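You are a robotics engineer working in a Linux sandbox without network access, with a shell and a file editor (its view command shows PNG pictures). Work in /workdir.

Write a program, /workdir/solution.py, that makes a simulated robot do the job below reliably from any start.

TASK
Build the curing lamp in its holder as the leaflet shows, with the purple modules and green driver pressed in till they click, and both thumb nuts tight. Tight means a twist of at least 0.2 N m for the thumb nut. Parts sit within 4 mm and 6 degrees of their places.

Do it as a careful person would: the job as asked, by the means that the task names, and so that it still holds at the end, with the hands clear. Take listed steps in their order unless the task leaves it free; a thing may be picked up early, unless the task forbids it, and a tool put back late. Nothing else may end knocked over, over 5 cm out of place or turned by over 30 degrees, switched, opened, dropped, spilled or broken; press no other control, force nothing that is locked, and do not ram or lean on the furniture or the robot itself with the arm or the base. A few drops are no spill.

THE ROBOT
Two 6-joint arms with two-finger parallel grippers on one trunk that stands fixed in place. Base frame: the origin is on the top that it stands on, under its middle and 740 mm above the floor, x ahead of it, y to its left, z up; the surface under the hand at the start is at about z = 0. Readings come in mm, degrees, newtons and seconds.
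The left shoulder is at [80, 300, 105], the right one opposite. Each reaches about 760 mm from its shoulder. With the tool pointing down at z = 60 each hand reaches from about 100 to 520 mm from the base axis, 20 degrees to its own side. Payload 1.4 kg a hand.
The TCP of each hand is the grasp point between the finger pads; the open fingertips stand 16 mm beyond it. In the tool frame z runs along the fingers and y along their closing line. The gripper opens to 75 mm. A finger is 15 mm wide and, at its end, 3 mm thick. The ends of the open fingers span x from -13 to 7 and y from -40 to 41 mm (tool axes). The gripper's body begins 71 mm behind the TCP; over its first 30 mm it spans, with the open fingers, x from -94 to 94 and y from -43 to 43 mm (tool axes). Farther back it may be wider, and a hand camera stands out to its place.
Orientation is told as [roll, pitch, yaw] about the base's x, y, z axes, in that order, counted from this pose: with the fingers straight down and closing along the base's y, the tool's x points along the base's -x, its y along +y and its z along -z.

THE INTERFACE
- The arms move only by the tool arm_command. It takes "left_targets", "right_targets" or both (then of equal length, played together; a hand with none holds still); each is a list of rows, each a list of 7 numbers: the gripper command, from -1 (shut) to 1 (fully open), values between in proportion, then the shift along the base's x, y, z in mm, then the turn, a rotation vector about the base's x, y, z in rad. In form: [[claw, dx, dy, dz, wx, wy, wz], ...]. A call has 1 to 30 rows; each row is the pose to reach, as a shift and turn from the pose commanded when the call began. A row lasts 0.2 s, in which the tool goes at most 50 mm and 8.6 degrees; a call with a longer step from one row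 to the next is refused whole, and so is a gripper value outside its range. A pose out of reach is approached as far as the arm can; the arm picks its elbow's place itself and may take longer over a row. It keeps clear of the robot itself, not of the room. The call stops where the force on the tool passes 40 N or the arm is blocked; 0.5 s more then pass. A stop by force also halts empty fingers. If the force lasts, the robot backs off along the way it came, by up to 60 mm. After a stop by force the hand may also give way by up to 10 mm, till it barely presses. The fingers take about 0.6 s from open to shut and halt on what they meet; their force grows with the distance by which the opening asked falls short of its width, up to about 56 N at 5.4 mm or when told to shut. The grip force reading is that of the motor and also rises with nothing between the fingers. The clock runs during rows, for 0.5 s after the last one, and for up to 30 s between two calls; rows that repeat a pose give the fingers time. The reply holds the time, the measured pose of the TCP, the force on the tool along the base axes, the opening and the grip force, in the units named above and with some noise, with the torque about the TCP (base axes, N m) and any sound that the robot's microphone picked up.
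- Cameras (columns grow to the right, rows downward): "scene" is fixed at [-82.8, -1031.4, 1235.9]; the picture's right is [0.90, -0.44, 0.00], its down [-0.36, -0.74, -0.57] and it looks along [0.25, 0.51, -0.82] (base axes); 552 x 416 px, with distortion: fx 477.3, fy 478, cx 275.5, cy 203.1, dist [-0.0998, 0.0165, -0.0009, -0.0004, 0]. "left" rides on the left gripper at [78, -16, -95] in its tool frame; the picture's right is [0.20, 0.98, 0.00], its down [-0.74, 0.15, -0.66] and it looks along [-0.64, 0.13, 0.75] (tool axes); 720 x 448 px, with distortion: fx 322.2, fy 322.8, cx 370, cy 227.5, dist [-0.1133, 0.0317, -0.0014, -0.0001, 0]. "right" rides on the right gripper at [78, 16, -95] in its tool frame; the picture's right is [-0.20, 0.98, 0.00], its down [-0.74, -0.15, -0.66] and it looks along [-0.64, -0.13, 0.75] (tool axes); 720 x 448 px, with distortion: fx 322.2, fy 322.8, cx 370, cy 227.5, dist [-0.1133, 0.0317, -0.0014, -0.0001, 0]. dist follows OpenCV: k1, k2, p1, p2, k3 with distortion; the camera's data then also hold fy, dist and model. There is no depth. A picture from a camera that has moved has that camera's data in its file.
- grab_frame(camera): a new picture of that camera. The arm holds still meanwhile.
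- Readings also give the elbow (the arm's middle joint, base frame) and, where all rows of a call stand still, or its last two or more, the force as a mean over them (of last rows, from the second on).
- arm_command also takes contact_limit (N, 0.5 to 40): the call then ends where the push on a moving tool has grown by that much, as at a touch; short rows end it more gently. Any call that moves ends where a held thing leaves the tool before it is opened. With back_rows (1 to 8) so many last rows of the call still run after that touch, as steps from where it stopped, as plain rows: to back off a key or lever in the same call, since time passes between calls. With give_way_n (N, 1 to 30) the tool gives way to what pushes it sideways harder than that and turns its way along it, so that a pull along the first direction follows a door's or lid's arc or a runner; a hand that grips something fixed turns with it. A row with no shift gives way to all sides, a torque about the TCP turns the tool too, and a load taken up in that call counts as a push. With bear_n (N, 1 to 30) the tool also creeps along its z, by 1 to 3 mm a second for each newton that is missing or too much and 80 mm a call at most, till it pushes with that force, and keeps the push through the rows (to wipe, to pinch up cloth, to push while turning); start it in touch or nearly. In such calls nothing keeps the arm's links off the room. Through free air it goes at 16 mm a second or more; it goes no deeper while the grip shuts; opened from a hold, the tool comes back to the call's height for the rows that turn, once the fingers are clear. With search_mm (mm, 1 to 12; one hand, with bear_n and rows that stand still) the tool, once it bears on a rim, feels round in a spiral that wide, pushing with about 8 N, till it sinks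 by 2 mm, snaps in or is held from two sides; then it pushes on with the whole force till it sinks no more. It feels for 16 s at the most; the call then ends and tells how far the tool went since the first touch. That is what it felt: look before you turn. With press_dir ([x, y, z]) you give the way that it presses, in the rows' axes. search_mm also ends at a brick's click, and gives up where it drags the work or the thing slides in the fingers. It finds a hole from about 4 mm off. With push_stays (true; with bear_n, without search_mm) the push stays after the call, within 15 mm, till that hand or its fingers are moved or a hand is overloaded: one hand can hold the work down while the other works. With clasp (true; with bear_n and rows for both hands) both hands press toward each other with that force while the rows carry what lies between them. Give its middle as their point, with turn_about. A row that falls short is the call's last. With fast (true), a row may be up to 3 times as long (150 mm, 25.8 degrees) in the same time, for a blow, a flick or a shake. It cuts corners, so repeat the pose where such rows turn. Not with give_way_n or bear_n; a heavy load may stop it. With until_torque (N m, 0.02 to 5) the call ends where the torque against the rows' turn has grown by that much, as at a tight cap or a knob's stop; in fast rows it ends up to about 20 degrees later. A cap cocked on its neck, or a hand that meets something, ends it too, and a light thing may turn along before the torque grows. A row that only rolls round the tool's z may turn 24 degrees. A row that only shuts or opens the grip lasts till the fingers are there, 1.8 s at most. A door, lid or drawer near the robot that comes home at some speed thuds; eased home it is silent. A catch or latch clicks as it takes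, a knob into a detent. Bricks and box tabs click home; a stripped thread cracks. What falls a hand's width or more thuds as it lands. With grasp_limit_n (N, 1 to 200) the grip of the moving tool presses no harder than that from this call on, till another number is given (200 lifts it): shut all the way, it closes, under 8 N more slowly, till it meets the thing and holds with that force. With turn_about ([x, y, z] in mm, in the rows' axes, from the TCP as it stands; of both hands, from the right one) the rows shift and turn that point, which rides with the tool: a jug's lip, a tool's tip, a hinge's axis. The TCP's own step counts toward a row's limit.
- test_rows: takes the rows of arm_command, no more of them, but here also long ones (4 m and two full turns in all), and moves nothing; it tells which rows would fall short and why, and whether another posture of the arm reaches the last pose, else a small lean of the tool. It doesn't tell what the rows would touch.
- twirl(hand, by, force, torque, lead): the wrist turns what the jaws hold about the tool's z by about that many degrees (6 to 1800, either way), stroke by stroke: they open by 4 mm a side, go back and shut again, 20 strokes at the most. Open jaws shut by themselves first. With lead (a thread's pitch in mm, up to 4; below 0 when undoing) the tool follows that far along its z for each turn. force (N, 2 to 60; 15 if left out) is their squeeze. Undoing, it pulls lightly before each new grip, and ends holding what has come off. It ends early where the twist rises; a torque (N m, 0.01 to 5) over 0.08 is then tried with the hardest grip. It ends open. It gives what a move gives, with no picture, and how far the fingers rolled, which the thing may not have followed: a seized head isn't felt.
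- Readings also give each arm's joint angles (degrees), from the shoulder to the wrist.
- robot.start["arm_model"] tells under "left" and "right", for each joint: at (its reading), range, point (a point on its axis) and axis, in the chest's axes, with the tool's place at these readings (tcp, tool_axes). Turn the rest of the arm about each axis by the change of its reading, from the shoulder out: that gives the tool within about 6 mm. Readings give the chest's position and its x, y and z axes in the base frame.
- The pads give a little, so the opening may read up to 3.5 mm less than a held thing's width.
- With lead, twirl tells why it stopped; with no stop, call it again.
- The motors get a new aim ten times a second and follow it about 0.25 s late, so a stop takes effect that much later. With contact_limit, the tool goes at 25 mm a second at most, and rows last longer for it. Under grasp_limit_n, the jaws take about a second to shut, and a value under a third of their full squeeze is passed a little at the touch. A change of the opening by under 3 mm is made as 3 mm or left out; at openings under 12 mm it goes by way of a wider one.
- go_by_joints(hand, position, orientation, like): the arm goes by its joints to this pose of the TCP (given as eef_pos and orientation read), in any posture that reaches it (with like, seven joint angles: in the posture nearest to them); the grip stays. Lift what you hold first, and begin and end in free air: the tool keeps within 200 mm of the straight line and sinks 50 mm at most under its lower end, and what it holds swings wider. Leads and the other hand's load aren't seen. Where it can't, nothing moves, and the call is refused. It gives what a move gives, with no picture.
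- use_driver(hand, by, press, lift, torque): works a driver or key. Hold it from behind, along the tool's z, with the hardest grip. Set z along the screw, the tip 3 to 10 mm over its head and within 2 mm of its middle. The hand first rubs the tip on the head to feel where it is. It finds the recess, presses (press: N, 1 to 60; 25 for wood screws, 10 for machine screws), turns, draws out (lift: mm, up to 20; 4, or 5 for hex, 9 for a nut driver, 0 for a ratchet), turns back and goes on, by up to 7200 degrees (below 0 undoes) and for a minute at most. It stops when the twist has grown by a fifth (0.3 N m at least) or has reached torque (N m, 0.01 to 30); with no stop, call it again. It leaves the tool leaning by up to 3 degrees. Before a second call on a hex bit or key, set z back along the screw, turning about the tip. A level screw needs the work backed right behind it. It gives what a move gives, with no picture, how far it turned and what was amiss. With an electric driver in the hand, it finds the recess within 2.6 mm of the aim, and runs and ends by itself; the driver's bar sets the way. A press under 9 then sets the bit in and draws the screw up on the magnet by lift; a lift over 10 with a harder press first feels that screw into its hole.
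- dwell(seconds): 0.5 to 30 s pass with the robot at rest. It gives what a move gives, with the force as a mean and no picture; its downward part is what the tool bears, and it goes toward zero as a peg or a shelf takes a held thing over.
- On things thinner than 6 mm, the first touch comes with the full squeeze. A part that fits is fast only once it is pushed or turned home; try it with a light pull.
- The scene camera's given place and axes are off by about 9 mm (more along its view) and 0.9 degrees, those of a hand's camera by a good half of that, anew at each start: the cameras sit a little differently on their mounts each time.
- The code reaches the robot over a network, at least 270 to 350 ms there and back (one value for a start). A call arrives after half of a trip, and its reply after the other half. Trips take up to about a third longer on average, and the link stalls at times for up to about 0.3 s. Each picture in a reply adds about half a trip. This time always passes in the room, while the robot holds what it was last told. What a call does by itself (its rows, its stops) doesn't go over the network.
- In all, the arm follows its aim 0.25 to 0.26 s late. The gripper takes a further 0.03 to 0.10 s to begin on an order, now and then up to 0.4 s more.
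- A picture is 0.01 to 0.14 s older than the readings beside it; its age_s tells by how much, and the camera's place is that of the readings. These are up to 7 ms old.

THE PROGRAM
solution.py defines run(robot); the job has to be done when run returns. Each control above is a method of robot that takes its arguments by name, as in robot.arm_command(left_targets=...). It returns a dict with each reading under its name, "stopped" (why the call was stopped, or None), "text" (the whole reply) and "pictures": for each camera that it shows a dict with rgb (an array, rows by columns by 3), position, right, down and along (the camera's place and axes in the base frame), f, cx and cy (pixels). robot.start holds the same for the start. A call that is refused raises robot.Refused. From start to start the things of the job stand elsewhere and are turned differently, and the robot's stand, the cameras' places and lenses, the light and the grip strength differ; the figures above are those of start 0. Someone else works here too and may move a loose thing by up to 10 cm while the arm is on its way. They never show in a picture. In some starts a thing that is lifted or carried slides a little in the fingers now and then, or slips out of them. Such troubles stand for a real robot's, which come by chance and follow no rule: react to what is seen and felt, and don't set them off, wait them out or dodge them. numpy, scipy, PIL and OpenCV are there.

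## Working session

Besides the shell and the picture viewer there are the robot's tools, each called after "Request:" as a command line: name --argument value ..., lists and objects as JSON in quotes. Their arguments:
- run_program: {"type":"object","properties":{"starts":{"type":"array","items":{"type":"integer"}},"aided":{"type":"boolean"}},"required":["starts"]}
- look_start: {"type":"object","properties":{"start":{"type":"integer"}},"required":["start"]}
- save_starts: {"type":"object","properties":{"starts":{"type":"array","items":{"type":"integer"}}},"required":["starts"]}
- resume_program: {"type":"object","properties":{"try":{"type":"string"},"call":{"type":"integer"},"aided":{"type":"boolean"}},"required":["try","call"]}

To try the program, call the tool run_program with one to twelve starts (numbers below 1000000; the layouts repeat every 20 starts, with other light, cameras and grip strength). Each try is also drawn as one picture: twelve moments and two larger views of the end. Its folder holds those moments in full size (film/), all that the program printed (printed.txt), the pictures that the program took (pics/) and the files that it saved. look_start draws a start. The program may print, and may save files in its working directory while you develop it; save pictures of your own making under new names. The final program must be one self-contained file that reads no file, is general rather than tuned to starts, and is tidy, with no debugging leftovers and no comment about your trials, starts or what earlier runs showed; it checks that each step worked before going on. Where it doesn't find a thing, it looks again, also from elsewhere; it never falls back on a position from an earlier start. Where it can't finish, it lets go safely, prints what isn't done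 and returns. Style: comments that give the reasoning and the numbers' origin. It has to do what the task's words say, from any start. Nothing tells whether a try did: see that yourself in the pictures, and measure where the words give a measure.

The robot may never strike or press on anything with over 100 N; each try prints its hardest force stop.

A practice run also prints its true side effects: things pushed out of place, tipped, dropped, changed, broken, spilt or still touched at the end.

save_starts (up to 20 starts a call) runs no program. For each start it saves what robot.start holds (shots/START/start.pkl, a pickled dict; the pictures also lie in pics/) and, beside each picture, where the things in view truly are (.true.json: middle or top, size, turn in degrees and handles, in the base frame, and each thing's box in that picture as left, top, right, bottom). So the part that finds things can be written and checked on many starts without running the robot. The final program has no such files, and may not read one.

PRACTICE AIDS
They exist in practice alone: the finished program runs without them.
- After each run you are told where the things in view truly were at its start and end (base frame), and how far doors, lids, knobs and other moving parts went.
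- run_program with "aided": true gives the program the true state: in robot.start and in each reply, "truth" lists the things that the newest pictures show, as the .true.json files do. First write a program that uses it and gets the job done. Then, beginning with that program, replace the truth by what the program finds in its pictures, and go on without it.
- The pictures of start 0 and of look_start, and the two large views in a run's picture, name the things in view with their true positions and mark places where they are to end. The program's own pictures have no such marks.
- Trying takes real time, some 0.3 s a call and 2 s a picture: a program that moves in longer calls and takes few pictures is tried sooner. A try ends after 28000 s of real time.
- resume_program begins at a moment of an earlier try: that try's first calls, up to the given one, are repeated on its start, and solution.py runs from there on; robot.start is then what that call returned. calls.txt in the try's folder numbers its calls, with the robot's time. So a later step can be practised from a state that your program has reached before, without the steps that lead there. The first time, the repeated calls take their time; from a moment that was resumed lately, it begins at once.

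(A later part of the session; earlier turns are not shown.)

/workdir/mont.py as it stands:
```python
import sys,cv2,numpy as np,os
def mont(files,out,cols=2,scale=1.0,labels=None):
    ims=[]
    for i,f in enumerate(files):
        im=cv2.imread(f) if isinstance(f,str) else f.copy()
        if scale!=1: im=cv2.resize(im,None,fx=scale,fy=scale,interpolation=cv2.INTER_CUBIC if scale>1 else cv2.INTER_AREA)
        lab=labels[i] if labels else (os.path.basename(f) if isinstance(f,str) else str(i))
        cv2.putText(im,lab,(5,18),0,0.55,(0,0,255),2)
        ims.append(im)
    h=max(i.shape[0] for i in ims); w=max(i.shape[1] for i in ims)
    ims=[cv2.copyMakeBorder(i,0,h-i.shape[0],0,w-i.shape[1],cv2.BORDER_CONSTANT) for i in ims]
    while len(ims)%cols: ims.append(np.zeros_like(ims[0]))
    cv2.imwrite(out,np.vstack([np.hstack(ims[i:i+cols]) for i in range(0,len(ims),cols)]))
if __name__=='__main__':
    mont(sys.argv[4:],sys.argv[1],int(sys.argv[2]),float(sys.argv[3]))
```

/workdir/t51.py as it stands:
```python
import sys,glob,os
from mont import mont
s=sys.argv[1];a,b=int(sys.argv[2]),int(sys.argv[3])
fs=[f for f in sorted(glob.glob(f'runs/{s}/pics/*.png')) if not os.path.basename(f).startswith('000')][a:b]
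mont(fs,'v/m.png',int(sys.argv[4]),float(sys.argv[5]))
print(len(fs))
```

View /workdir/v/m2.png

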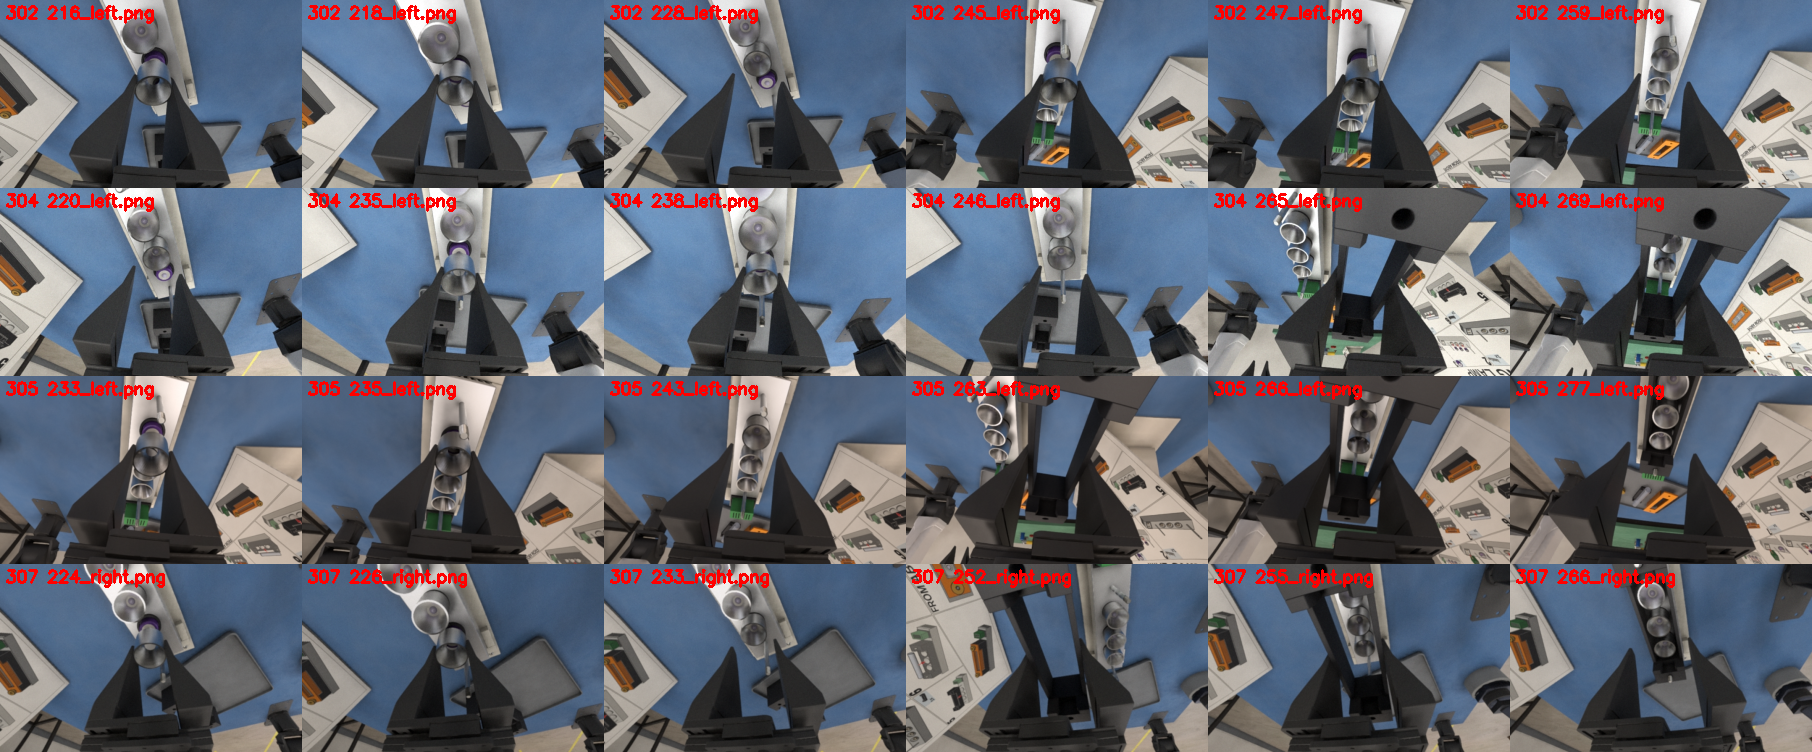

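Request:
run_program --starts '[310,311,312,314,315,316,317,319,4125,7733,52019,91104]'

```text
start 310: the program ran to its end; ended at 1055 s after 447 calls; force stops 0; side effects: none; picture: runs/046_start310/film.png
truly, at the start (base frame, mm): reflector middle [238.0, 72.0, 18.0], turned -81.0 degrees; reflector middle [248.0, 3.0, 18.0], turned -81.0 degrees; reflector middle [259.0, -66.0, 18.0], turned -81.0 degrees; lamp housing middle [321.0, 14.0, 32.0], turned -81.0 degrees; glare hood middle [377.0, -646.0, 16.0], turned -76.0 degrees; light module middle [171.0, 62.0, 11.0], turned -81.0 degrees; light module middle [182.0, -7.0, 11.0], turned -81.0 degrees; light module middle [192.0, -76.0, 11.0], turned -81.0 degrees; thumb nut middle [241.0, -684.0, 12.0], turned -76.0 degrees; thumb nut middle [257.0, -752.0, 12.0], turned -76.0 degrees; driver block middle [227.0, -605.0, 22.0], turned -76.0 degrees; finned lamp base middle [310.0, -300.0, 60.0], turned -90.0 degrees; leaflet middle [586.0, -238.0, 133.0], turned -93.0 degrees; kitting tray middle [256.0, 4.0, 7.0], turned -81.0 degrees; kitting tray middle [312.0, -661.0, 7.0], turned -76.0 degrees
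truly, at the end (base frame, mm): reflector middle [312.0, -273.0, 65.0], turned -157.0 degrees; reflector middle [312.0, -314.0, 65.0], turned -127.0 degrees; reflector middle [312.0, -234.0, 65.0], turned -143.0 degrees; lamp housing middle [312.0, -274.0, 74.0], turned -90.0 degrees; rod lens middle [312.0, -275.0, 92.0], turned -177.0 degrees; glare hood middle [312.0, -275.0, 95.0], turned 90.0 degrees; light module middle [311.0, -314.0, 53.0], turned -142.0 degrees; light module middle [311.0, -274.0, 53.0], turned -112.0 degrees; light module middle [311.0, -234.0, 53.0], turned -127.0 degrees; thumb nut middle [311.0, -352.0, 115.0], turned -120.0 degrees; thumb nut middle [311.0, -196.0, 115.0], turned -158.0 degrees; driver block middle [311.0, -399.0, 64.0], turned 90.0 degrees; lens cradle middle [306.0, -663.0, 12.0], turned -76.0 degrees; kitting tray middle [312.0, -661.0, 7.0], turned -76.0 degrees; finned lamp base middle [311.0, -299.0, 60.0], turned -90.0 degrees
Done: 4 clicks heard, nuts tightened to 0.41 0.4 N m

start 311: the program ran to its end; ended at 1095 s after 463 calls; force stops 0; side effects: none; picture: runs/046_start311/film.png
truly, at the start (base frame, mm): reflector middle [242.0, 71.0, 18.0], turned -65.0 degrees; reflector middle [272.0, 8.0, 18.0], turned -65.0 degrees; reflector middle [302.0, -55.0, 18.0], turned -65.0 degrees; lamp housing middle [339.0, 39.0, 32.0], turned -65.0 degrees; rod lens middle [368.0, -641.0, 22.0], turned 1.0 degrees; glare hood middle [439.0, -640.0, 16.0], turned -89.0 degrees; light module middle [181.0, 42.0, 11.0], turned -65.0 degrees; light module middle [211.0, -21.0, 11.0], turned -65.0 degrees; light module middle [241.0, -84.0, 11.0], turned -65.0 degrees; thumb nut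 middle [298.0, -648.0, 12.0], turned -89.0 degrees; thumb nut middle [300.0, -718.0, 12.0], turned -89.0 degrees; driver block middle [302.0, -567.0, 22.0], turned -89.0 degrees; finned lamp base middle [310.0, -300.0, 60.0], turned -90.0 degrees; leaflet middle [646.0, -242.0, 133.0], turned -93.0 degrees; kitting tray middle [279.0, 11.0, 7.0], turned -65.0 degrees; lens cradle middle [368.0, -641.0, 12.0], turned -89.0 degrees
truly, at the end (base frame, mm): reflector middle [311.0, -314.0, 65.0], turned -171.0 degrees; reflector middle [311.0, -274.0, 65.0], turned -111.0 degrees; lamp housing middle [312.0, -275.0, 74.0], turned -90.0 degrees; rod lens middle [312.0, -274.0, 92.0], turned -180.0 degrees; glare hood middle [311.0, -274.0, 95.0], turned 90.0 degrees; light module middle [311.0, -234.0, 53.0], turned -122.0 degrees; light module middle [311.0, -274.0, 53.0], turned -50.0 degrees; light module middle [311.0, -314.0, 53.0], turned -110.0 degrees; thumb nut middle [311.0, -352.0, 115.0], turned -135.0 degrees; thumb nut middle [311.0, -196.0, 115.0], turned -155.0 degrees; driver block middle [311.0, -399.0, 64.0], turned -90.0 degrees; lens cradle middle [368.0, -641.0, 12.0], turned -89.0 degrees; finned lamp base middle [311.0, -299.0, 60.0], turned -90.0 degrees; kitting tray middle [373.0, -641.0, 7.0], turned -89.0 degrees
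Done: 4 clicks heard, nuts tightened to 0.43 0.4 N m

start 312: the program ran to its end; ended at 1114 s after 446 calls; force stops 0; side effects: none; picture: runs/046_start312/film.png
truly, at the start (base frame, mm): reflector middle [323.0, 307.0, 18.0], turned -114.0 degrees; reflector middle [294.0, 243.0, 18.0], turned -114.0 degrees; reflector middle [266.0, 179.0, 18.0], turned -114.0 degrees; lamp housing middle [362.0, 213.0, 32.0], turned -114.0 degrees; rod lens middle [365.0, -449.0, 22.0], turned -2.0 degrees; glare hood middle [436.0, -452.0, 16.0], turned -92.0 degrees; light module middle [261.0, 334.0, 11.0], turned -114.0 degrees; light module middle [233.0, 270.0, 11.0], turned -114.0 degrees; light module middle [205.0, 205.0, 11.0], turned -114.0 degrees; thumb nut middle [295.0, -451.0, 12.0], turned -92.0 degrees; thumb nut middle [292.0, -521.0, 12.0], turned -92.0 degrees; driver block middle [303.0, -371.0, 22.0], turned -92.0 degrees; kitting tray middle [302.0, 240.0, 7.0], turned -114.0 degrees; lens cradle middle [365.0, -449.0, 12.0], turned -92.0 degrees; kitting tray middle [370.0, -449.0, 7.0], turned -92.0 degrees; finned lamp base middle [310.0, -100.0, 60.0], turned -90.0 degrees
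truly, at the end (base frame, mm): lamp housing middle [311.0, -75.0, 74.0], turned 90.0 degrees; rod lens middle [312.0, -74.0, 92.0], turned -179.0 degrees; glare hood middle [311.0, -75.0, 95.0], turned -90.0 degrees; thumb nut middle [311.0, 4.0, 115.0], turned -41.0 degrees; thumb nut middle [311.0, -152.0, 115.0], turned -118.0 degrees; driver block middle [311.0, -199.0, 64.0], turned -90.0 degrees; lens cradle middle [363.0, -449.0, 12.0], turned -92.0 degrees; kitting tray middle [370.0, -449.0, 7.0], turned -92.0 degrees; kitting tray middle [302.0, 240.0, 7.0], turned -114.0 degrees
Done: 4 clicks heard, nuts tightened to 0.38 0.44 N m

start 314: the program ran to its end; ended at 1115 s after 451 calls; force stops 0; side effects: none; picture: runs/046_start314/film.png
truly, at the start (base frame, mm): reflector middle [220.0, 76.0, 18.0], turned -65.0 degrees; reflector middle [250.0, 12.0, 18.0], turned -65.0 degrees; reflector middle [279.0, -51.0, 18.0], turned -65.0 degrees; lamp housing middle [317.0, 43.0, 32.0], turned -65.0 degrees; rod lens middle [332.0, -631.0, 22.0], turned 4.0 degrees; glare hood middle [403.0, -626.0, 16.0], turned -86.0 degrees; light module middle [160.0, 48.0, 11.0], turned -65.0 degrees; light module middle [189.0, -16.0, 11.0], turned -65.0 degrees; light module middle [218.0, -79.0, 11.0], turned -65.0 degrees; thumb nut middle [263.0, -641.0, 12.0], turned -86.0 degrees; thumb nut middle [267.0, -710.0, 12.0], turned -86.0 degrees; driver block middle [263.0, -560.0, 22.0], turned -86.0 degrees; finned lamp base middle [310.0, -300.0, 60.0], turned -90.0 degrees; leaflet middle [596.0, -251.0, 133.0], turned -87.0 degrees; kitting tray middle [257.0, 16.0, 7.0], turned -65.0 degrees; lens cradle middle [332.0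, -631.0, 12.0], turned -86.0 degrees
truly, at the end (base frame, mm): reflector middle [311.0, -315.0, 65.0], turned -124.0 degrees; reflector middle [311.0, -274.0, 65.0], turned -141.0 degrees; lamp housing middle [310.0, -275.0, 74.0], turned -90.0 degrees; rod lens middle [310.0, -274.0, 92.0], turned 0.0 degrees; glare hood middle [312.0, -274.0, 95.0], turned 90.0 degrees; light module middle [311.0, -314.0, 53.0], turned -126.0 degrees; light module middle [311.0, -234.0, 53.0], turned -80.0 degrees; thumb nut middle [310.0, -352.0, 115.0], turned -128.0 degrees; thumb nut middle [311.0, -196.0, 115.0], turned -118.0 degrees; driver block middle [310.0, -399.0, 64.0], turned -89.0 degrees; lens cradle middle [332.0, -631.0, 12.0], turned -86.0 degrees; kitting tray middle [337.0, -631.0, 7.0], turned -86.0 degrees; finned lamp base middle [311.0, -299.0, 60.0], turned -90.0 degrees
Done: 4 clicks heard, nuts tightened to 0.36 0.45 N m

start 315: the program ran to its end; ended at 1082 s after 451 calls; force stops 0; side effects: none; picture: runs/046_start315/film.png
truly, at the start (base frame, mm): reflector middle [236.0, 122.0, 18.0], turned -104.0 degrees; reflector middle [219.0, 54.0, 18.0], turned -104.0 degrees; reflector middle [202.0, -13.0, 18.0], turned -104.0 degrees; lamp housing middle [291.0, 37.0, 32.0], turned -104.0 degrees; rod lens middle [313.0, -638.0, 22.0], turned -7.0 degrees; glare hood middle [383.0, -647.0, 16.0], turned -97.0 degrees; light module middle [171.0, 139.0, 11.0], turned -104.0 degrees; light module middle [154.0, 71.0, 11.0], turned -104.0 degrees; light module middle [137.0, 3.0, 11.0], turned -104.0 degrees; thumb nut middle [243.0, -635.0, 12.0], turned -97.0 degrees; thumb nut middle [234.0, -704.0,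 12.0], turned -97.0 degrees; driver block middle [258.0, -556.0, 22.0], turned -97.0 degrees; finned lamp base middle [310.0, -300.0, 60.0], turned -90.0 degrees; leaflet middle [601.0, -212.0, 133.0], turned -98.0 degrees; kitting tray middle [227.0, 53.0, 7.0], turned -104.0 degrees; lens cradle middle [313.0, -638.0, 12.0], turned -97.0 degrees
truly, at the end (base frame, mm): reflector middle [311.0, -233.0, 65.0], turned 167.0 degrees; reflector middle [311.0, -315.0, 65.0], turned 165.0 degrees; reflector middle [311.0, -273.0, 65.0], turned -178.0 degrees; lamp housing middle [311.0, -275.0, 74.0], turned -90.0 degrees; rod lens middle [311.0, -273.0, 92.0], turned -177.0 degrees; glare hood middle [312.0, -274.0, 95.0], turned 90.0 degrees; light module middle [311.0, -234.0, 53.0], turned -177.0 degrees; light module middle [311.0, -314.0, 53.0], turned -163.0 degrees; light module middle [311.0, -274.0, 53.0], turned -148.0 degrees; thumb nut middle [311.0, -352.0, 115.0], turned -155.0 degrees; thumb nut middle [311.0, -196.0, 115.0], turned -114.0 degrees; driver block middle [311.0, -399.0, 64.0], turned -90.0 degrees; lens cradle middle [313.0, -638.0, 12.0], turned -97.0 degrees; kitting tray middle [318.0, -639.0, 7.0], turned -97.0 degrees; finned lamp base middle [311.0, -299.0, 60.0], turned -90.0 degrees
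Done: 4 clicks heard, nuts tightened to 0.4 0.44 N m

start 316: the program ran to its end; ended at 1083 s after 452 calls; force stops 0; side effects: none; picture: runs/046_start316/film.png
truly, at the start (base frame, mm): reflector middle [293.0, 119.0, 18.0], turned -113.0 degrees; reflector middle [265.0, 54.0, 18.0], turned -113.0 degrees; reflector middle [238.0, -10.0, 18.0], turned -113.0 degrees; lamp housing middle [333.0, 25.0, 32.0], turned -113.0 degrees; rod lens middle [333.0, -662.0, 22.0], turned -7.0 degrees; glare hood middle [403.0, -671.0, 16.0], turned -97.0 degrees; light module middle [231.0, 145.0, 11.0], turned -113.0 degrees; light module middle [203.0, 81.0, 11.0], turned -113.0 degrees; light module middle [176.0, 16.0, 11.0], turned -113.0 degrees; thumb nut middle [262.0, -659.0, 12.0], turned -97.0 degrees; thumb nut middle [254.0, -728.0, 12.0], turned -97.0 degrees; driver block middle [277.0, -580.0, 22.0], turned -97.0 degrees; finned lamp base middle [310.0, -300.0, 60.0], turned -90.0 degrees; leaflet middle [586.0, -245.0, 133.0], turned -81.0 degrees; kitting tray middle [272.0, 51.0, 7.0], turned -113.0 degrees; lens cradle middle [333.0, -662.0, 12.0], turned -97.0 degrees
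truly, at the end (base frame, mm): reflector middle [311.0, -233.0, 65.0], turned 155.0 degrees; reflector middle [311.0, -314.0, 65.0], turned -160.0 degrees; reflector middle [311.0, -274.0, 65.0], turned -160.0 degrees; lamp housing middle [310.0, -275.0, 74.0], turned -90.0 degrees; rod lens middle [311.0, -274.0, 92.0], turned 180.0 degrees; glare hood middle [311.0, -275.0, 95.0], turned 90.0 degrees; light module middle [311.0, -234.0, 53.0], turned 170.0 degrees; light module middle [310.0, -314.0, 53.0], turned -175.0 degrees; light module middle [311.0, -274.0, 53.0], turned -144.0 degrees; thumb nut middle [310.0, -352.0, 115.0], turned -143.0 degrees; thumb nut middle [311.0, -196.0, 115.0], turned -95.0 degrees; driver block middle [310.0, -399.0, 64.0], turned -91.0 degrees; lens cradle middle [333.0, -662.0, 12.0], turned -97.0 degrees; kitting tray middle [338.0, -663.0, 7.0], turned -97.0 degrees; finned lamp base middle [311.0, -299.0, 60.0], turned -90.0 degrees
Done: 4 clicks heard, nuts tightened to 0.59 0.46 N m

start 317: the program ran to its end; ended at 1102 s after 452 calls; force stops 0; side effects: none; picture: runs/046_start317/film.png
truly, at the start (base frame, mm): reflector middle [269.0, 137.0, 18.0], turned -88.0 degrees; reflector middle [271.0, 67.0, 18.0], turned -88.0 degrees; reflector middle [274.0, -3.0, 18.0], turned -88.0 degrees; lamp housing middle [345.0, 69.0, 32.0], turned -88.0 degrees; rod lens middle [314.0, -663.0, 22.0], turned -5.0 degrees; glare hood middle [385.0, -669.0, 16.0], turned -95.0 degrees; light module middle [202.0, 134.0, 11.0], turned -88.0 degrees; light module middle [204.0, 64.0, 11.0], turned -88.0 degrees; light module middle [207.0, -5.0, 11.0], turned -88.0 degrees; thumb nut middle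 [244.0, -662.0, 12.0], turned -95.0 degrees; thumb nut middle [238.0, -731.0, 12.0], turned -95.0 degrees; driver block middle [256.0, -582.0, 22.0], turned -95.0 degrees; finned lamp base middle [310.0, -300.0, 60.0], turned -90.0 degrees; leaflet middle [575.0, -274.0, 133.0], turned -103.0 degrees; kitting tray middle [279.0, 67.0, 7.0], turned -88.0 degrees; lens cradle middle [314.0, -663.0, 12.0], turned -95.0 degrees
truly, at the end (base frame, mm): reflector middle [312.0, -274.0, 65.0], turned -180.0 degrees; reflector middle [312.0, -234.0, 65.0], turned -163.0 degrees; reflector middle [312.0, -314.0, 65.0], turned -164.0 degrees; lamp housing middle [312.0, -275.0, 74.0], turned -90.0 degrees; rod lens middle [311.0, -274.0, 92.0], turned 0.0 degrees; glare hood middle [311.0, -275.0, 95.0], turned 90.0 degrees; light module middle [311.0, -234.0, 53.0], turned -153.0 degrees; light module middle [311.0, -314.0, 53.0], turned -132.0 degrees; light module middle [311.0, -274.0, 53.0], turned -102.0 degrees; thumb nut middle [311.0, -352.0, 115.0], turned -137.0 degrees; thumb nut middle [311.0, -196.0, 115.0], turned -98.0 degrees; driver block middle [311.0, -399.0, 64.0], turned -90.0 degrees; lens cradle middle [314.0, -663.0, 12.0], turned -95.0 degrees; kitting tray middle [319.0, -663.0, 7.0], turned -95.0 degrees; finned lamp base middle [311.0, -299.0, 60.0], turned -90.0 degrees
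Done: 4 clicks heard, nuts tightened to 0.37 0.41 N m

start 319: the program ran to its end; ended at 1069 s after 448 calls; force stops 0; side effects: none; picture: runs/046_start319/film.png
truly, at the start (base frame, mm): reflector middle [270.0, 130.0, 18.0], turned -74.0 degrees; reflector middle [290.0, 63.0, 18.0], turned -74.0 degrees; reflector middle [309.0, -4.0, 18.0], turned -74.0 degrees; lamp housing middle [361.0, 84.0, 32.0], turned -74.0 degrees; rod lens middle [238.0, -635.0, 22.0], turned -30.0 degrees; glare hood middle [299.0, -671.0, 16.0], turned -120.0 degrees; light module middle [205.0, 111.0, 11.0], turned -74.0 degrees; light module middle [225.0, 44.0, 11.0], turned -74.0 degrees; light module middle [245.0, -23.0, 11.0], turned -74.0 degrees; thumb nut middle [175.0, -605.0, 12.0], turned -120.0 degrees; thumb nut middle [140.0, -666.0, 12.0], turned -120.0 degrees; finned lamp base middle [310.0, -300.0, 60.0], turned -90.0 degrees; leaflet middle [604.0, -292.0, 133.0], turned -98.0 degrees; kitting tray middle [297.0, 65.0, 7.0], turned -74.0 degrees; lens cradle middle [238.0, -635.0, 12.0], turned -120.0 degrees; kitting tray middle [242.0, -638.0, 7.0], turned -120.0 degrees
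truly, at the end (base frame, mm): reflector middle [312.0, -234.0, 65.0], turned -164.0 degrees; reflector middle [312.0, -314.0, 65.0], turned -118.0 degrees; reflector middle [312.0, -274.0, 65.0], turned -149.0 degrees; lamp housing middle [312.0, -273.0, 74.0], turned -90.0 degrees; rod lens middle [313.0, -274.0, 92.0], turned 179.0 degrees; glare hood middle [312.0, -274.0, 95.0], turned 90.0 degrees; light module middle [311.0, -234.0, 53.0], turned -102.0 degrees; light module middle [311.0, -314.0, 53.0], turned -132.0 degrees; light module middle [311.0, -274.0, 53.0], turned -88.0 degrees; thumb nut middle [311.0, -196.0, 115.0], turned -132.0 degrees; thumb nut middle [311.0, -352.0, 115.0], turned -150.0 degrees; driver block middle [311.0, -399.0, 64.0], turned 90.0 degrees; lens cradle middle [238.0, -635.0, 12.0], turned -120.0 degrees; kitting tray middle [242.0, -638.0, 7.0], turned -120.0 degrees; finned lamp base middle [311.0, -299.0, 60.0], turned -90.0 degrees
Done: 4 clicks heard, nuts tightened to 0.4 0.42 N m

start 4125: the program ran to its end; ended at 1167 s after 462 calls; force stops 0; side effects: none; picture: runs/046_start4125/film.png
truly, at the start (base frame, mm): reflector middle [349.0, 441.0, 18.0], turned -93.0 degrees; reflector middle [346.0, 371.0, 18.0], turned -93.0 degrees; reflector middle [343.0, 302.0, 18.0], turned -93.0 degrees; lamp housing middle [420.0, 368.0, 32.0], turned -93.0 degrees; rod lens middle [287.0, -325.0, 22.0], turned -18.0 degrees; glare hood middle [354.0, -347.0, 16.0], turned -108.0 degrees; light module middle [282.0, 445.0, 11.0], turned -93.0 degrees; light module middle [279.0, 375.0, 11.0], turned -93.0 degrees; light module middle [276.0, 305.0, 11.0], turned -93.0 degrees;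 thumb nut middle [218.0, -308.0, 12.0], turned -108.0 degrees; thumb nut middle [197.0, -375.0, 12.0], turned -108.0 degrees; driver block middle [248.0, -234.0, 22.0], turned -108.0 degrees; kitting tray middle [354.0, 371.0, 7.0], turned -93.0 degrees; lens cradle middle [287.0, -325.0, 12.0], turned -108.0 degrees; kitting tray middle [291.0, -326.0, 7.0], turned -108.0 degrees; leaflet middle [600.0, -140.0, 133.0], turned -78.0 degrees
truly, at the end (base frame, mm): lamp housing middle [310.0, 25.0, 74.0], turned 90.0 degrees; rod lens middle [310.0, 26.0, 92.0], turned 0.0 degrees; glare hood middle [310.0, 25.0, 95.0], turned -89.0 degrees; thumb nut middle [311.0, -52.0, 115.0], turned 165.0 degrees; thumb nut middle [310.0, 104.0, 115.0], turned 165.0 degrees; driver block middle [311.0, -99.0, 64.0], turned -90.0 degrees; lens cradle middle [285.0, -324.0, 12.0], turned -108.0 degrees; kitting tray middle [291.0, -326.0, 7.0], turned -108.0 degrees; kitting tray middle [354.0, 371.0, 7.0], turned -93.0 degrees
Done: 4 clicks heard, nuts tightened to 0.36 0.36 N m

start 7733: the program ran to its end; ended at 1268 s after 489 calls; force stops 0; side effects: none; picture: runs/046_start7733/film.png
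truly, at the start (base frame, mm): reflector middle [306.0, 169.0, 18.0], turned -101.0 degrees; reflector middle [294.0, 100.0, 18.0], turned -101.0 degrees; reflector middle [281.0, 31.0, 18.0], turned -101.0 degrees; lamp housing middle [366.0, 86.0, 32.0], turned -101.0 degrees; rod lens middle [192.0, -613.0, 22.0], turned -18.0 degrees; glare hood middle [259.0, -635.0, 16.0], turned -108.0 degrees; light module middle [241.0, 181.0, 11.0], turned -101.0 degrees; light module middle [228.0, 112.0, 11.0], turned -101.0 degrees; light module middle [215.0, 43.0, 11.0], turned -101.0 degrees; thumb nut middle [123.0, -597.0, 12.0], turned -108.0 degrees; thumb nut middle [102.0, -663.0, 12.0], turned -108.0 degrees; driver block middle [153.0, -522.0, 22.0], turned -108.0 degrees; finned lamp base middle [260.0, -250.0, 60.0], turned -90.0 degrees; leaflet middle [591.0, -268.0, 133.0], turned -85.0 degrees; kitting tray middle [301.0, 98.0, 7.0], turned -101.0 degrees; lens cradle middle [192.0, -613.0, 12.0], turned -108.0 degrees
truly, at the end (base frame, mm): lamp housing middle [261.0, -225.0, 74.0], turned -90.0 degrees; rod lens middle [261.0, -225.0, 92.0], turned -174.0 degrees; glare hood middle [261.0, -224.0, 95.0], turned 90.0 degrees; thumb nut middle [261.0, -146.0, 115.0], turned -79.0 degrees; thumb nut middle [261.0, -302.0, 115.0], turned -99.0 degrees; driver block middle [261.0, -349.0, 64.0], turned 90.0 degrees; lens cradle middle [192.0, -613.0, 12.0], turned -108.0 degrees; kitting tray middle [196.0, -615.0, 7.0], turned -108.0 degrees; finned lamp base middle [261.0, -249.0, 60.0], turned -90.0 degrees
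Done: 4 clicks heard, nuts tightened to 0.4 0.44 N m

start 52019: the program ran to its end; ended at 1400 s after 515 calls; force stops 0; side effects: none; picture: runs/046_start52019/film.png
truly, at the start (base frame, mm): reflector middle [270.0, 130.0, 18.0], turned -74.0 degrees; reflector middle [290.0, 63.0, 18.0], turned -74.0 degrees; reflector middle [309.0, -4.0, 18.0], turned -74.0 degrees; lamp housing middle [361.0, 84.0, 32.0], turned -74.0 degrees; rod lens middle [238.0, -635.0, 22.0], turned -30.0 degrees; glare hood middle [299.0, -671.0, 16.0], turned -120.0 degrees; light module middle [205.0, 111.0, 11.0], turned -74.0 degrees; light module middle [225.0, 44.0, 11.0], turned -74.0 degrees; light module middle [245.0, -23.0, 11.0], turned -74.0 degrees; thumb nut middle [175.0, -605.0, 12.0], turned -120.0 degrees; thumb nut middle [140.0, -666.0, 12.0], turned -120.0 degrees; driver block middle [219.0, -538.0, 22.0], turned -120.0 degrees; finned lamp base middle [310.0, -300.0, 60.0], turned -90.0 degrees; leaflet middle [604.0, -292.0, 133.0], turned -98.0 degrees; kitting tray middle [297.0, 65.0, 7.0], turned -74.0 degrees; lens cradle middle [238.0, -635.0, 12.0], turned -120.0 degrees
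truly, at the end (base frame, mm): lamp housing middle [311.0, -275.0, 74.0], turned -90.0 degrees; rod lens middle [311.0, -274.0, 92.0], turned 0.0 degrees; glare hood middle [312.0, -274.0, 95.0], turned 90.0 degrees; thumb nut middle [311.0, -196.0, 115.0], turned -135.0 degrees; thumb nut middle [311.0, -352.0, 115.0], turned -146.0 degrees; driver block middle [311.0, -399.0, 64.0], turned -90.0 degrees; lens cradle middle [237.0, -635.0, 12.0], turned -120.0 degrees; kitting tray middle [242.0, -638.0, 7.0], turned -120.0 degrees; finned lamp base middle [311.0, -299.0, 60.0], turned -90.0 degrees
Done: 4 clicks heard, nuts tightened to 0.4 0.37 N m

start 91104: the program ran to its end; ended at 1119 s after 468 calls; force stops 0; side effects: none; picture: runs/046_start91104/film.png
truly, at the start (base frame, mm): reflector middle [315.0, 379.0, 18.0], turned -103.0 degrees; reflector middle [299.0, 311.0, 18.0], turned -103.0 degrees; reflector middle [282.0, 243.0, 18.0], turned -103.0 degrees; lamp housing middle [371.0, 294.0, 32.0], turned -103.0 degrees; rod lens middle [308.0, -360.0, 22.0], turned 3.0 degrees; glare hood middle [379.0, -356.0, 16.0], turned -87.0 degrees; light module middle [250.0, 395.0, 11.0], turned -103.0 degrees; light module middle [234.0, 327.0, 11.0], turned -103.0 degrees; thumb nut middle [239.0, -368.0, 12.0], turned -87.0 degrees; thumb nut middle [242.0, -438.0, 12.0], turned -87.0 degrees; driver block middle [240.0, -288.0, 22.0], turned -87.0 degrees; kitting tray middle [306.0, 309.0, 7.0], turned -103.0 degrees; lens cradle middle [308.0, -360.0, 12.0], turned -87.0 degrees; kitting tray middle [313.0, -360.0, 7.0], turned -87.0 degrees; leaflet middle [629.0, -113.0, 133.0], turned -75.0 degrees; finned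 lamp base middle [310.0, 0.0, 60.0], turned -90.0 degrees
truly, at the end (base frame, mm): lamp housing middle [310.0, 25.0, 74.0], turned 90.0 degrees; rod lens middle [310.0, 25.0, 92.0], turned -178.0 degrees; glare hood middle [311.0, 25.0, 95.0], turned -90.0 degrees; thumb nut middle [311.0, 104.0, 115.0], turned -154.0 degrees; thumb nut middle [311.0, -52.0, 115.0], turned -149.0 degrees; driver block middle [311.0, -99.0, 64.0], turned -90.0 degrees; lens cradle middle [307.0, -360.0, 12.0], turned -87.0 degrees; kitting tray middle [313.0, -360.0, 7.0], turned -87.0 degrees; kitting tray middle [306.0, 309.0, 7.0], turned -103.0 degrees
Done: 4 clicks heard, nuts tightened to 0.41 0.41 N m
```

```bash
cd /workdir && for s in 310 311 312 314 315 316 317 319 4125 7733 52019 91104; do echo -n "$s:$(ls runs/046_start$s/pics/*.png | wc -l)/$(grep -c go_by runs/046_start$s/calls.txt) "; done; echo; python t51.py 046_start7733 10 130 10 0.24; cp v/m.png v/ma.png; python t51.py 046_start52019 10 130 11 0.22; cp v/m.png v/mb.png
```

```text
310:87/2 311:92/2 312:87/2 314:91/2 315:86/1 316:87/2 317:88/2 319:88/2 4125:94/2 7733:104/2 52019:121/2 91104:86/2 
91
108
```

View /workdir/v/ma.png

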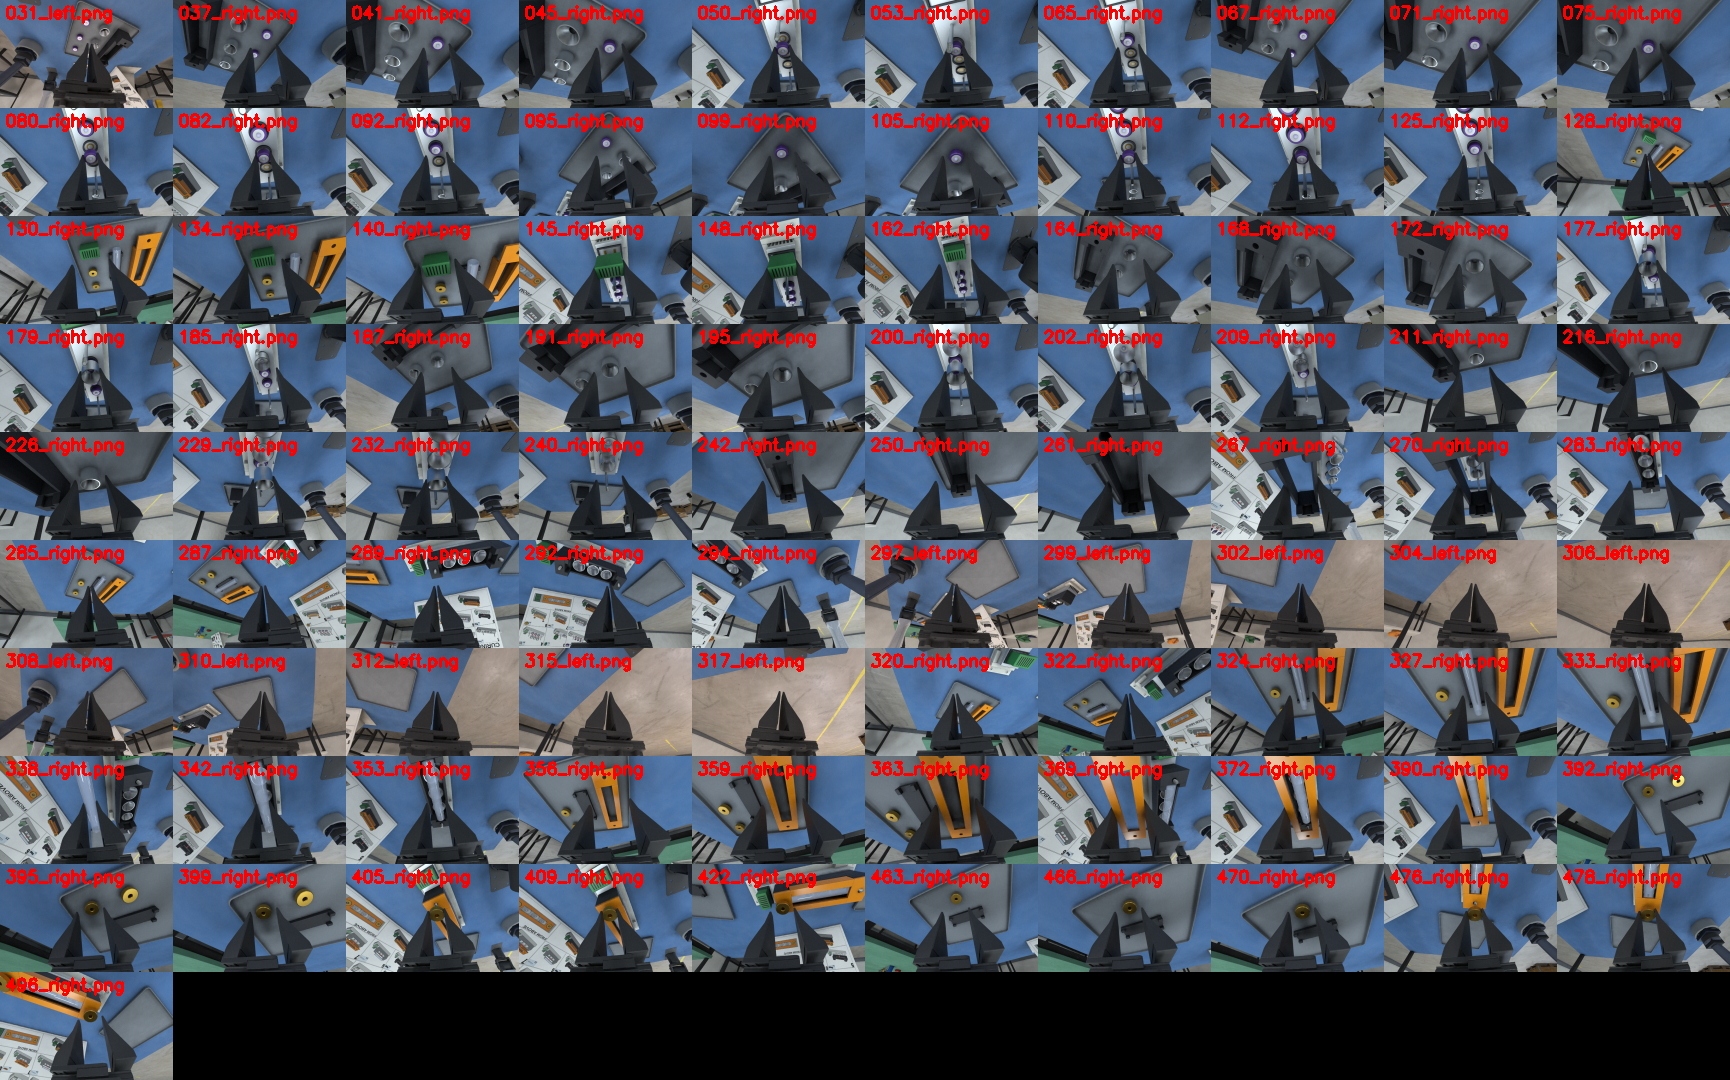

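View /workdir/v/mb.png

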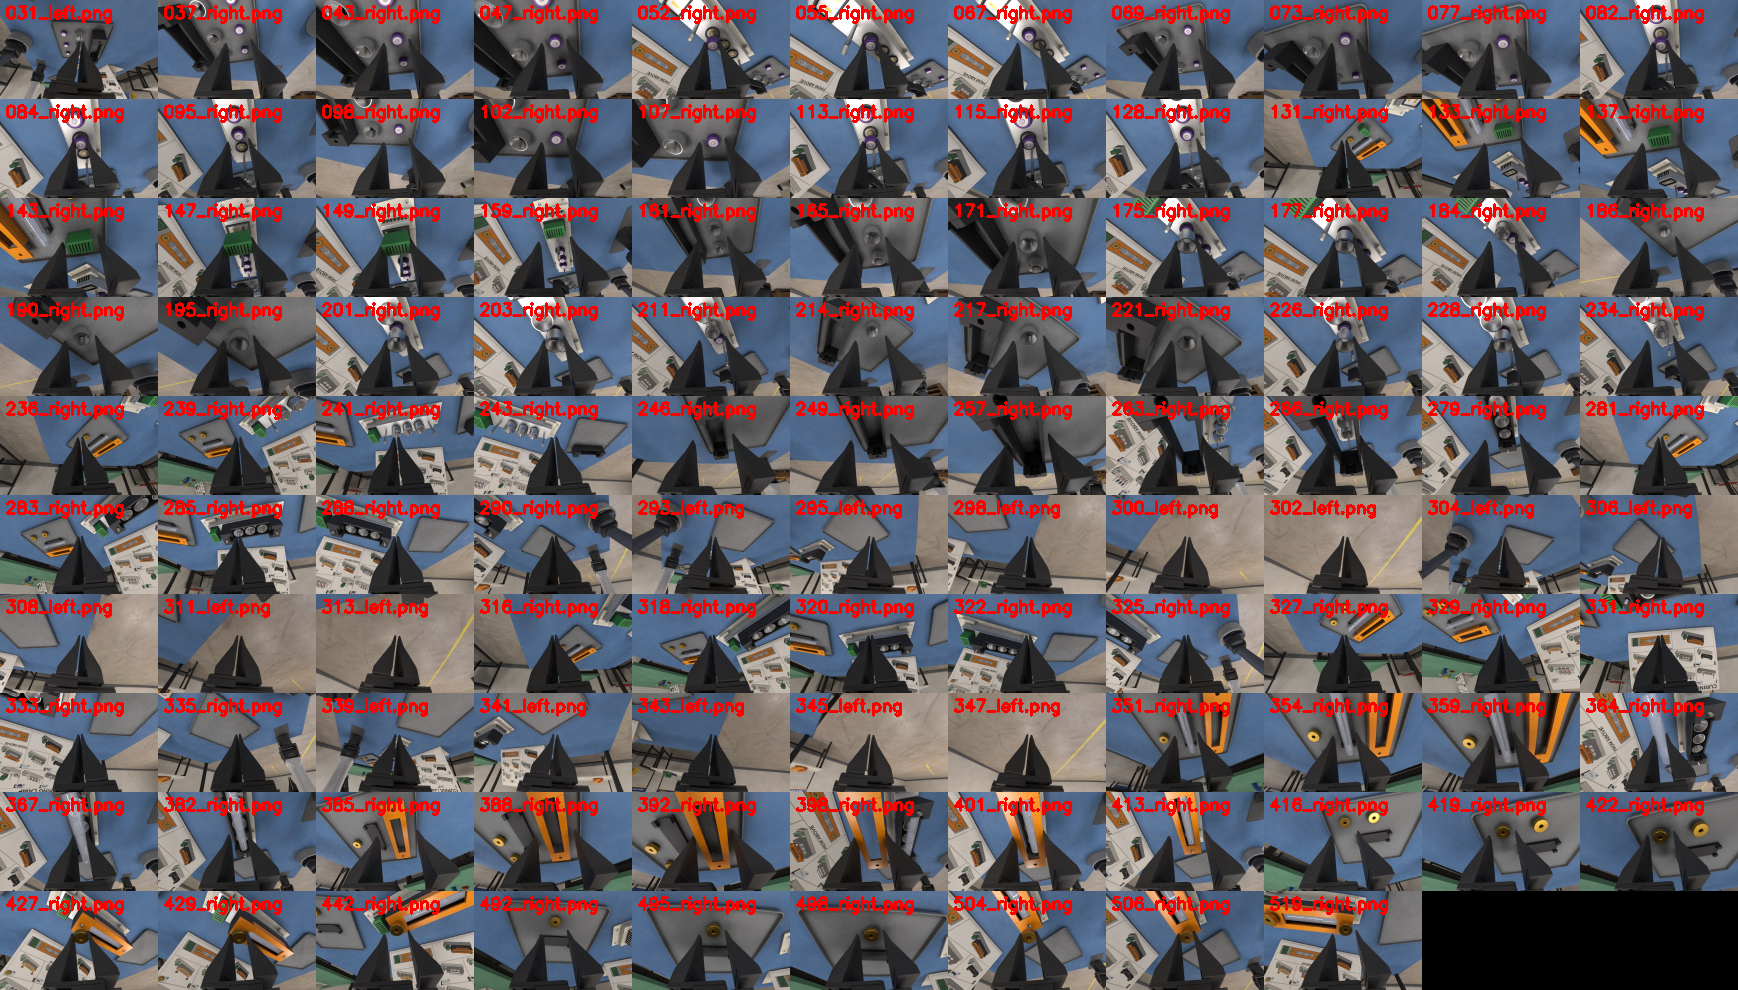

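```bash
cd /workdir && python mont.py v/m3.png 2 1.0 runs/046_start7733/pics/369_right.png runs/046_start7733/pics/422_right.png runs/046_start52019/pics/281_right.png runs/046_start52019/pics/327_right.png runs/046_start7733/pics/285_right.png runs/046_start7733/pics/287_right.png; cat t43.py | head -50; cat src/f_view.py | sed -n 1,110p
```

```text
import sys,pickle,numpy as np
sys.path.insert(0,'.')
import solution as S
st=pickle.load(open('shots/0/start.pkl','rb'))
class R: start=st
L=S.Link(R());a=L.arms[0];P=S.Picture(st['pictures']['right'])
for ring in ((120,165,3),(110,165,3),(100,165,3),(100,160,3),(120,160,0)):
    p=a.vantage(0,*ring);j=a.nearest(p);fr=a.frames(j);cam=fr[-1]@a.mount()
    rays=P.rays([[200,10],[360,10],[520,10],[360,150]])@cam[:3,:3].T;hit=cam[:3,3]+rays*((20-cam[2,3])/rays[:,2:])
    A,B=fr[1][:3,3],fr[2][:3,3];C=S.apply(fr[-1],S.CAMERA.points);t=np.clip((C-A)@(B-A)/((B-A)@(B-A)),0,1)
    print(ring,j,'cam-upper arm',np.linalg.norm(C-A-t[:,None]*(B-A),axis=1).min().round(),(hit-a.linkage.foot)[:,:2].round().tolist(),cam[:3,3]-a.linkage.foot)
# ---------------------------------------------------------------------------
# Views from the hand cameras, and the calibration that they give
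# ---------------------------------------------------------------------------

LAMP, BASE, HOLDER = lamp_shape(holder=True), lamp_shape(holder=False), holder_shape()
CAMERA, SNAG = camera_shape(), snag_shape()
SIGHT = 480  # mm; farther off, the small parts are under 20 pixels wide


class View:
    """A picture and the arm's state when it was taken."""

    PITCH = 1.5                               # mm a cell in maps of the table
    BENCH = ((20, 560), (-900, 800))          # x and y of all that the hands can reach

    def __init__(self, arm, data):
        self.arm, self.picture = arm, Picture(data)
        self.joints, self.opening = arm.joints, round(arm['grip_width'], 1)
        self.held = [(arm.load.shape, arm.load.grip)] if arm.load else []

    def camera(self):
        return self.arm.pose(self.joints) @ self.arm.mount()

    def hand_covers(self):
        tool = inverse(self.arm.mount())
        return [(hand_shape(self.opening), tool)] + [(shape, tool @ grip) for shape, grip in self.held]

    def covers(self, things):
        back = inverse(self.camera())
        return self.hand_covers() + [(thing.shape, back @ thing.pose) for thing in things]

    @cached_property
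    def clear(self):
        """Pixels that the hand and its load leave free."""
        columns, rows = self.picture.size
        rays = self.picture.rays(np.stack(np.meshgrid(np.arange(2, columns, 4), np.arange(2, rows, 4)), axis=-1))
        hidden = Assembly(*self.hand_covers()).blocks(0 * Z, 300 * rays.reshape(-1, 3), 1.5).reshape(rays.shape[:2])
        return cv2.resize((~hidden).astype(np.float32), (columns, rows), interpolation=cv2.INTER_NEAREST)

    def shows(self, thing):
        points = apply(inverse(self.camera()) @ thing.pose, thing.shape.points)
        pixels = self.picture.pixels(points)
        return np.mean(self.picture.inside(pixels) & (points[:, 2] > 15) & (np.linalg.norm(points, axis=1) < SIGHT)
                       & (sample(self.clear, pixels[None])[0] > 0.5)) > 0.9

    def from_above(self, image, height):
        """The image laid onto a level plane: the map, which of its cells were seen, and their places."""
        x, y = np.meshgrid(*(np.arange(*ends, self.PITCH) for ends in self.BENCH))
        places = np.stack([x, y, np.full(x.shape, height)], axis=-1)
        points = apply(inverse(self.camera()), places)
        pixels = self.picture.pixels(points)
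        seen = self.picture.inside(pixels) & (points[..., 2] > 15) & (sample(self.clear, pixels) > 0.5)
        left, top, width, depth = cv2.boundingRect(seen.astype(np.uint8))
        window = np.s_[top:top + depth + 1, left:left + width + 1]
        return sample(image, pixels[window]), seen[window], places[window]


def look(arm):
    return View(arm, arm.link.robot.grab_frame(camera=arm.side)['pictures'][arm.side])


def mean_over(values, seen, region):
    """Mean of the seen cells in a region round each cell, and the share of it that was seen."""
    region = region.astype(np.float32) / region.sum()
    share = cv2.filter2D(seen.astype(np.float32), -1, region, borderType=cv2.BORDER_CONSTANT)
    return cv2.filter2D(values * seen, -1, region, borderType=cv2.BORDER_CONSTANT) / (share + 1e-4), share


def ring(inner, outer):
    offsets = View.PITCH * np.arange(-int(outer / View.PITCH), int(outer / View.PITCH) + 1)
    radius = np.hypot(*np.meshgrid(offsets, offsets))
    return (radius >= inner) & (radius <= outer)


def peaks(score, least, apart, most):
    """Indices of the highest cells, at least so many mm apart."""
    size = 2 * int(apart / View.PITCH) + 1
    cells = np.argwhere((score > least) & (score == cv2.dilate(score, np.ones((size, size)))))
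    return [tuple(cell) for cell in cells[np.argsort(-score[tuple(cells.T)])][:most]]


def find_fingers(view):
    """The tool's frame as the camera sees it, which tells how the camera sits on the hand."""
    shape, pose = finger_shape(view.opening), inverse(view.arm.seat)
    for spans, pitches, gap in (((16, 16, 24), (1.5, 1.5, 4), 5), ((2, 2, 5), (0.5, 0.5, 1), 2.5)):
        pose = view.picture.slide(shape, pose, [], lattice(spans, pitches), gap)[1]
    return Fit(view.picture, shape, inverse(view.arm.seat), Calibration.MOUNT, start=pose)


def find_lamp(view):
    """The empty base, by the row of three black rings on its bright top. Needs no calibration."""
    tone, seen, places = view.from_above(view.picture.tone.mean(axis=2), DECK + 2)
    (inside, _), (band, share), (outside, _) = (mean_over(tone, seen, ring(*radii))
                                                for radii in ((0, 10), (12.5, 16), (19, 23)))
    score = (np.minimum(inside, outside) - band) * (share > 0.8)
    rings = [places[cell] for cell in peaks(score, 0.3, 15, 12)]
    camera, fits = view.camera(), []
    for first, middle, last in permutations(rings, 3):
        scale = 80 / np.linalg.norm(last - first)
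        if 0.8 < scale < 1.25 and np.linalg.norm((first + last) / 2 - middle) < 4:
            # A row that looks too short is farther away than was thought.
            place = camera[:3, 3] + scale * (middle - camera[:3, 3])
            yaw = bearing(last - first) - 90
            pose = start = inverse(camera) @ upright(place, yaw) @ frame(-at(0, MIDDLE, DECK + 2))
            for reach in (4, 9):
                fit = Fit(view.picture, LAMP, pose, (15, 15, 15, 4, 4, 4), view.hand_covers(), reach, start)
                start = fit.pose
            fits.append(fit)
    return max(fits, key=lambda fit: fit.share, default=None)
```

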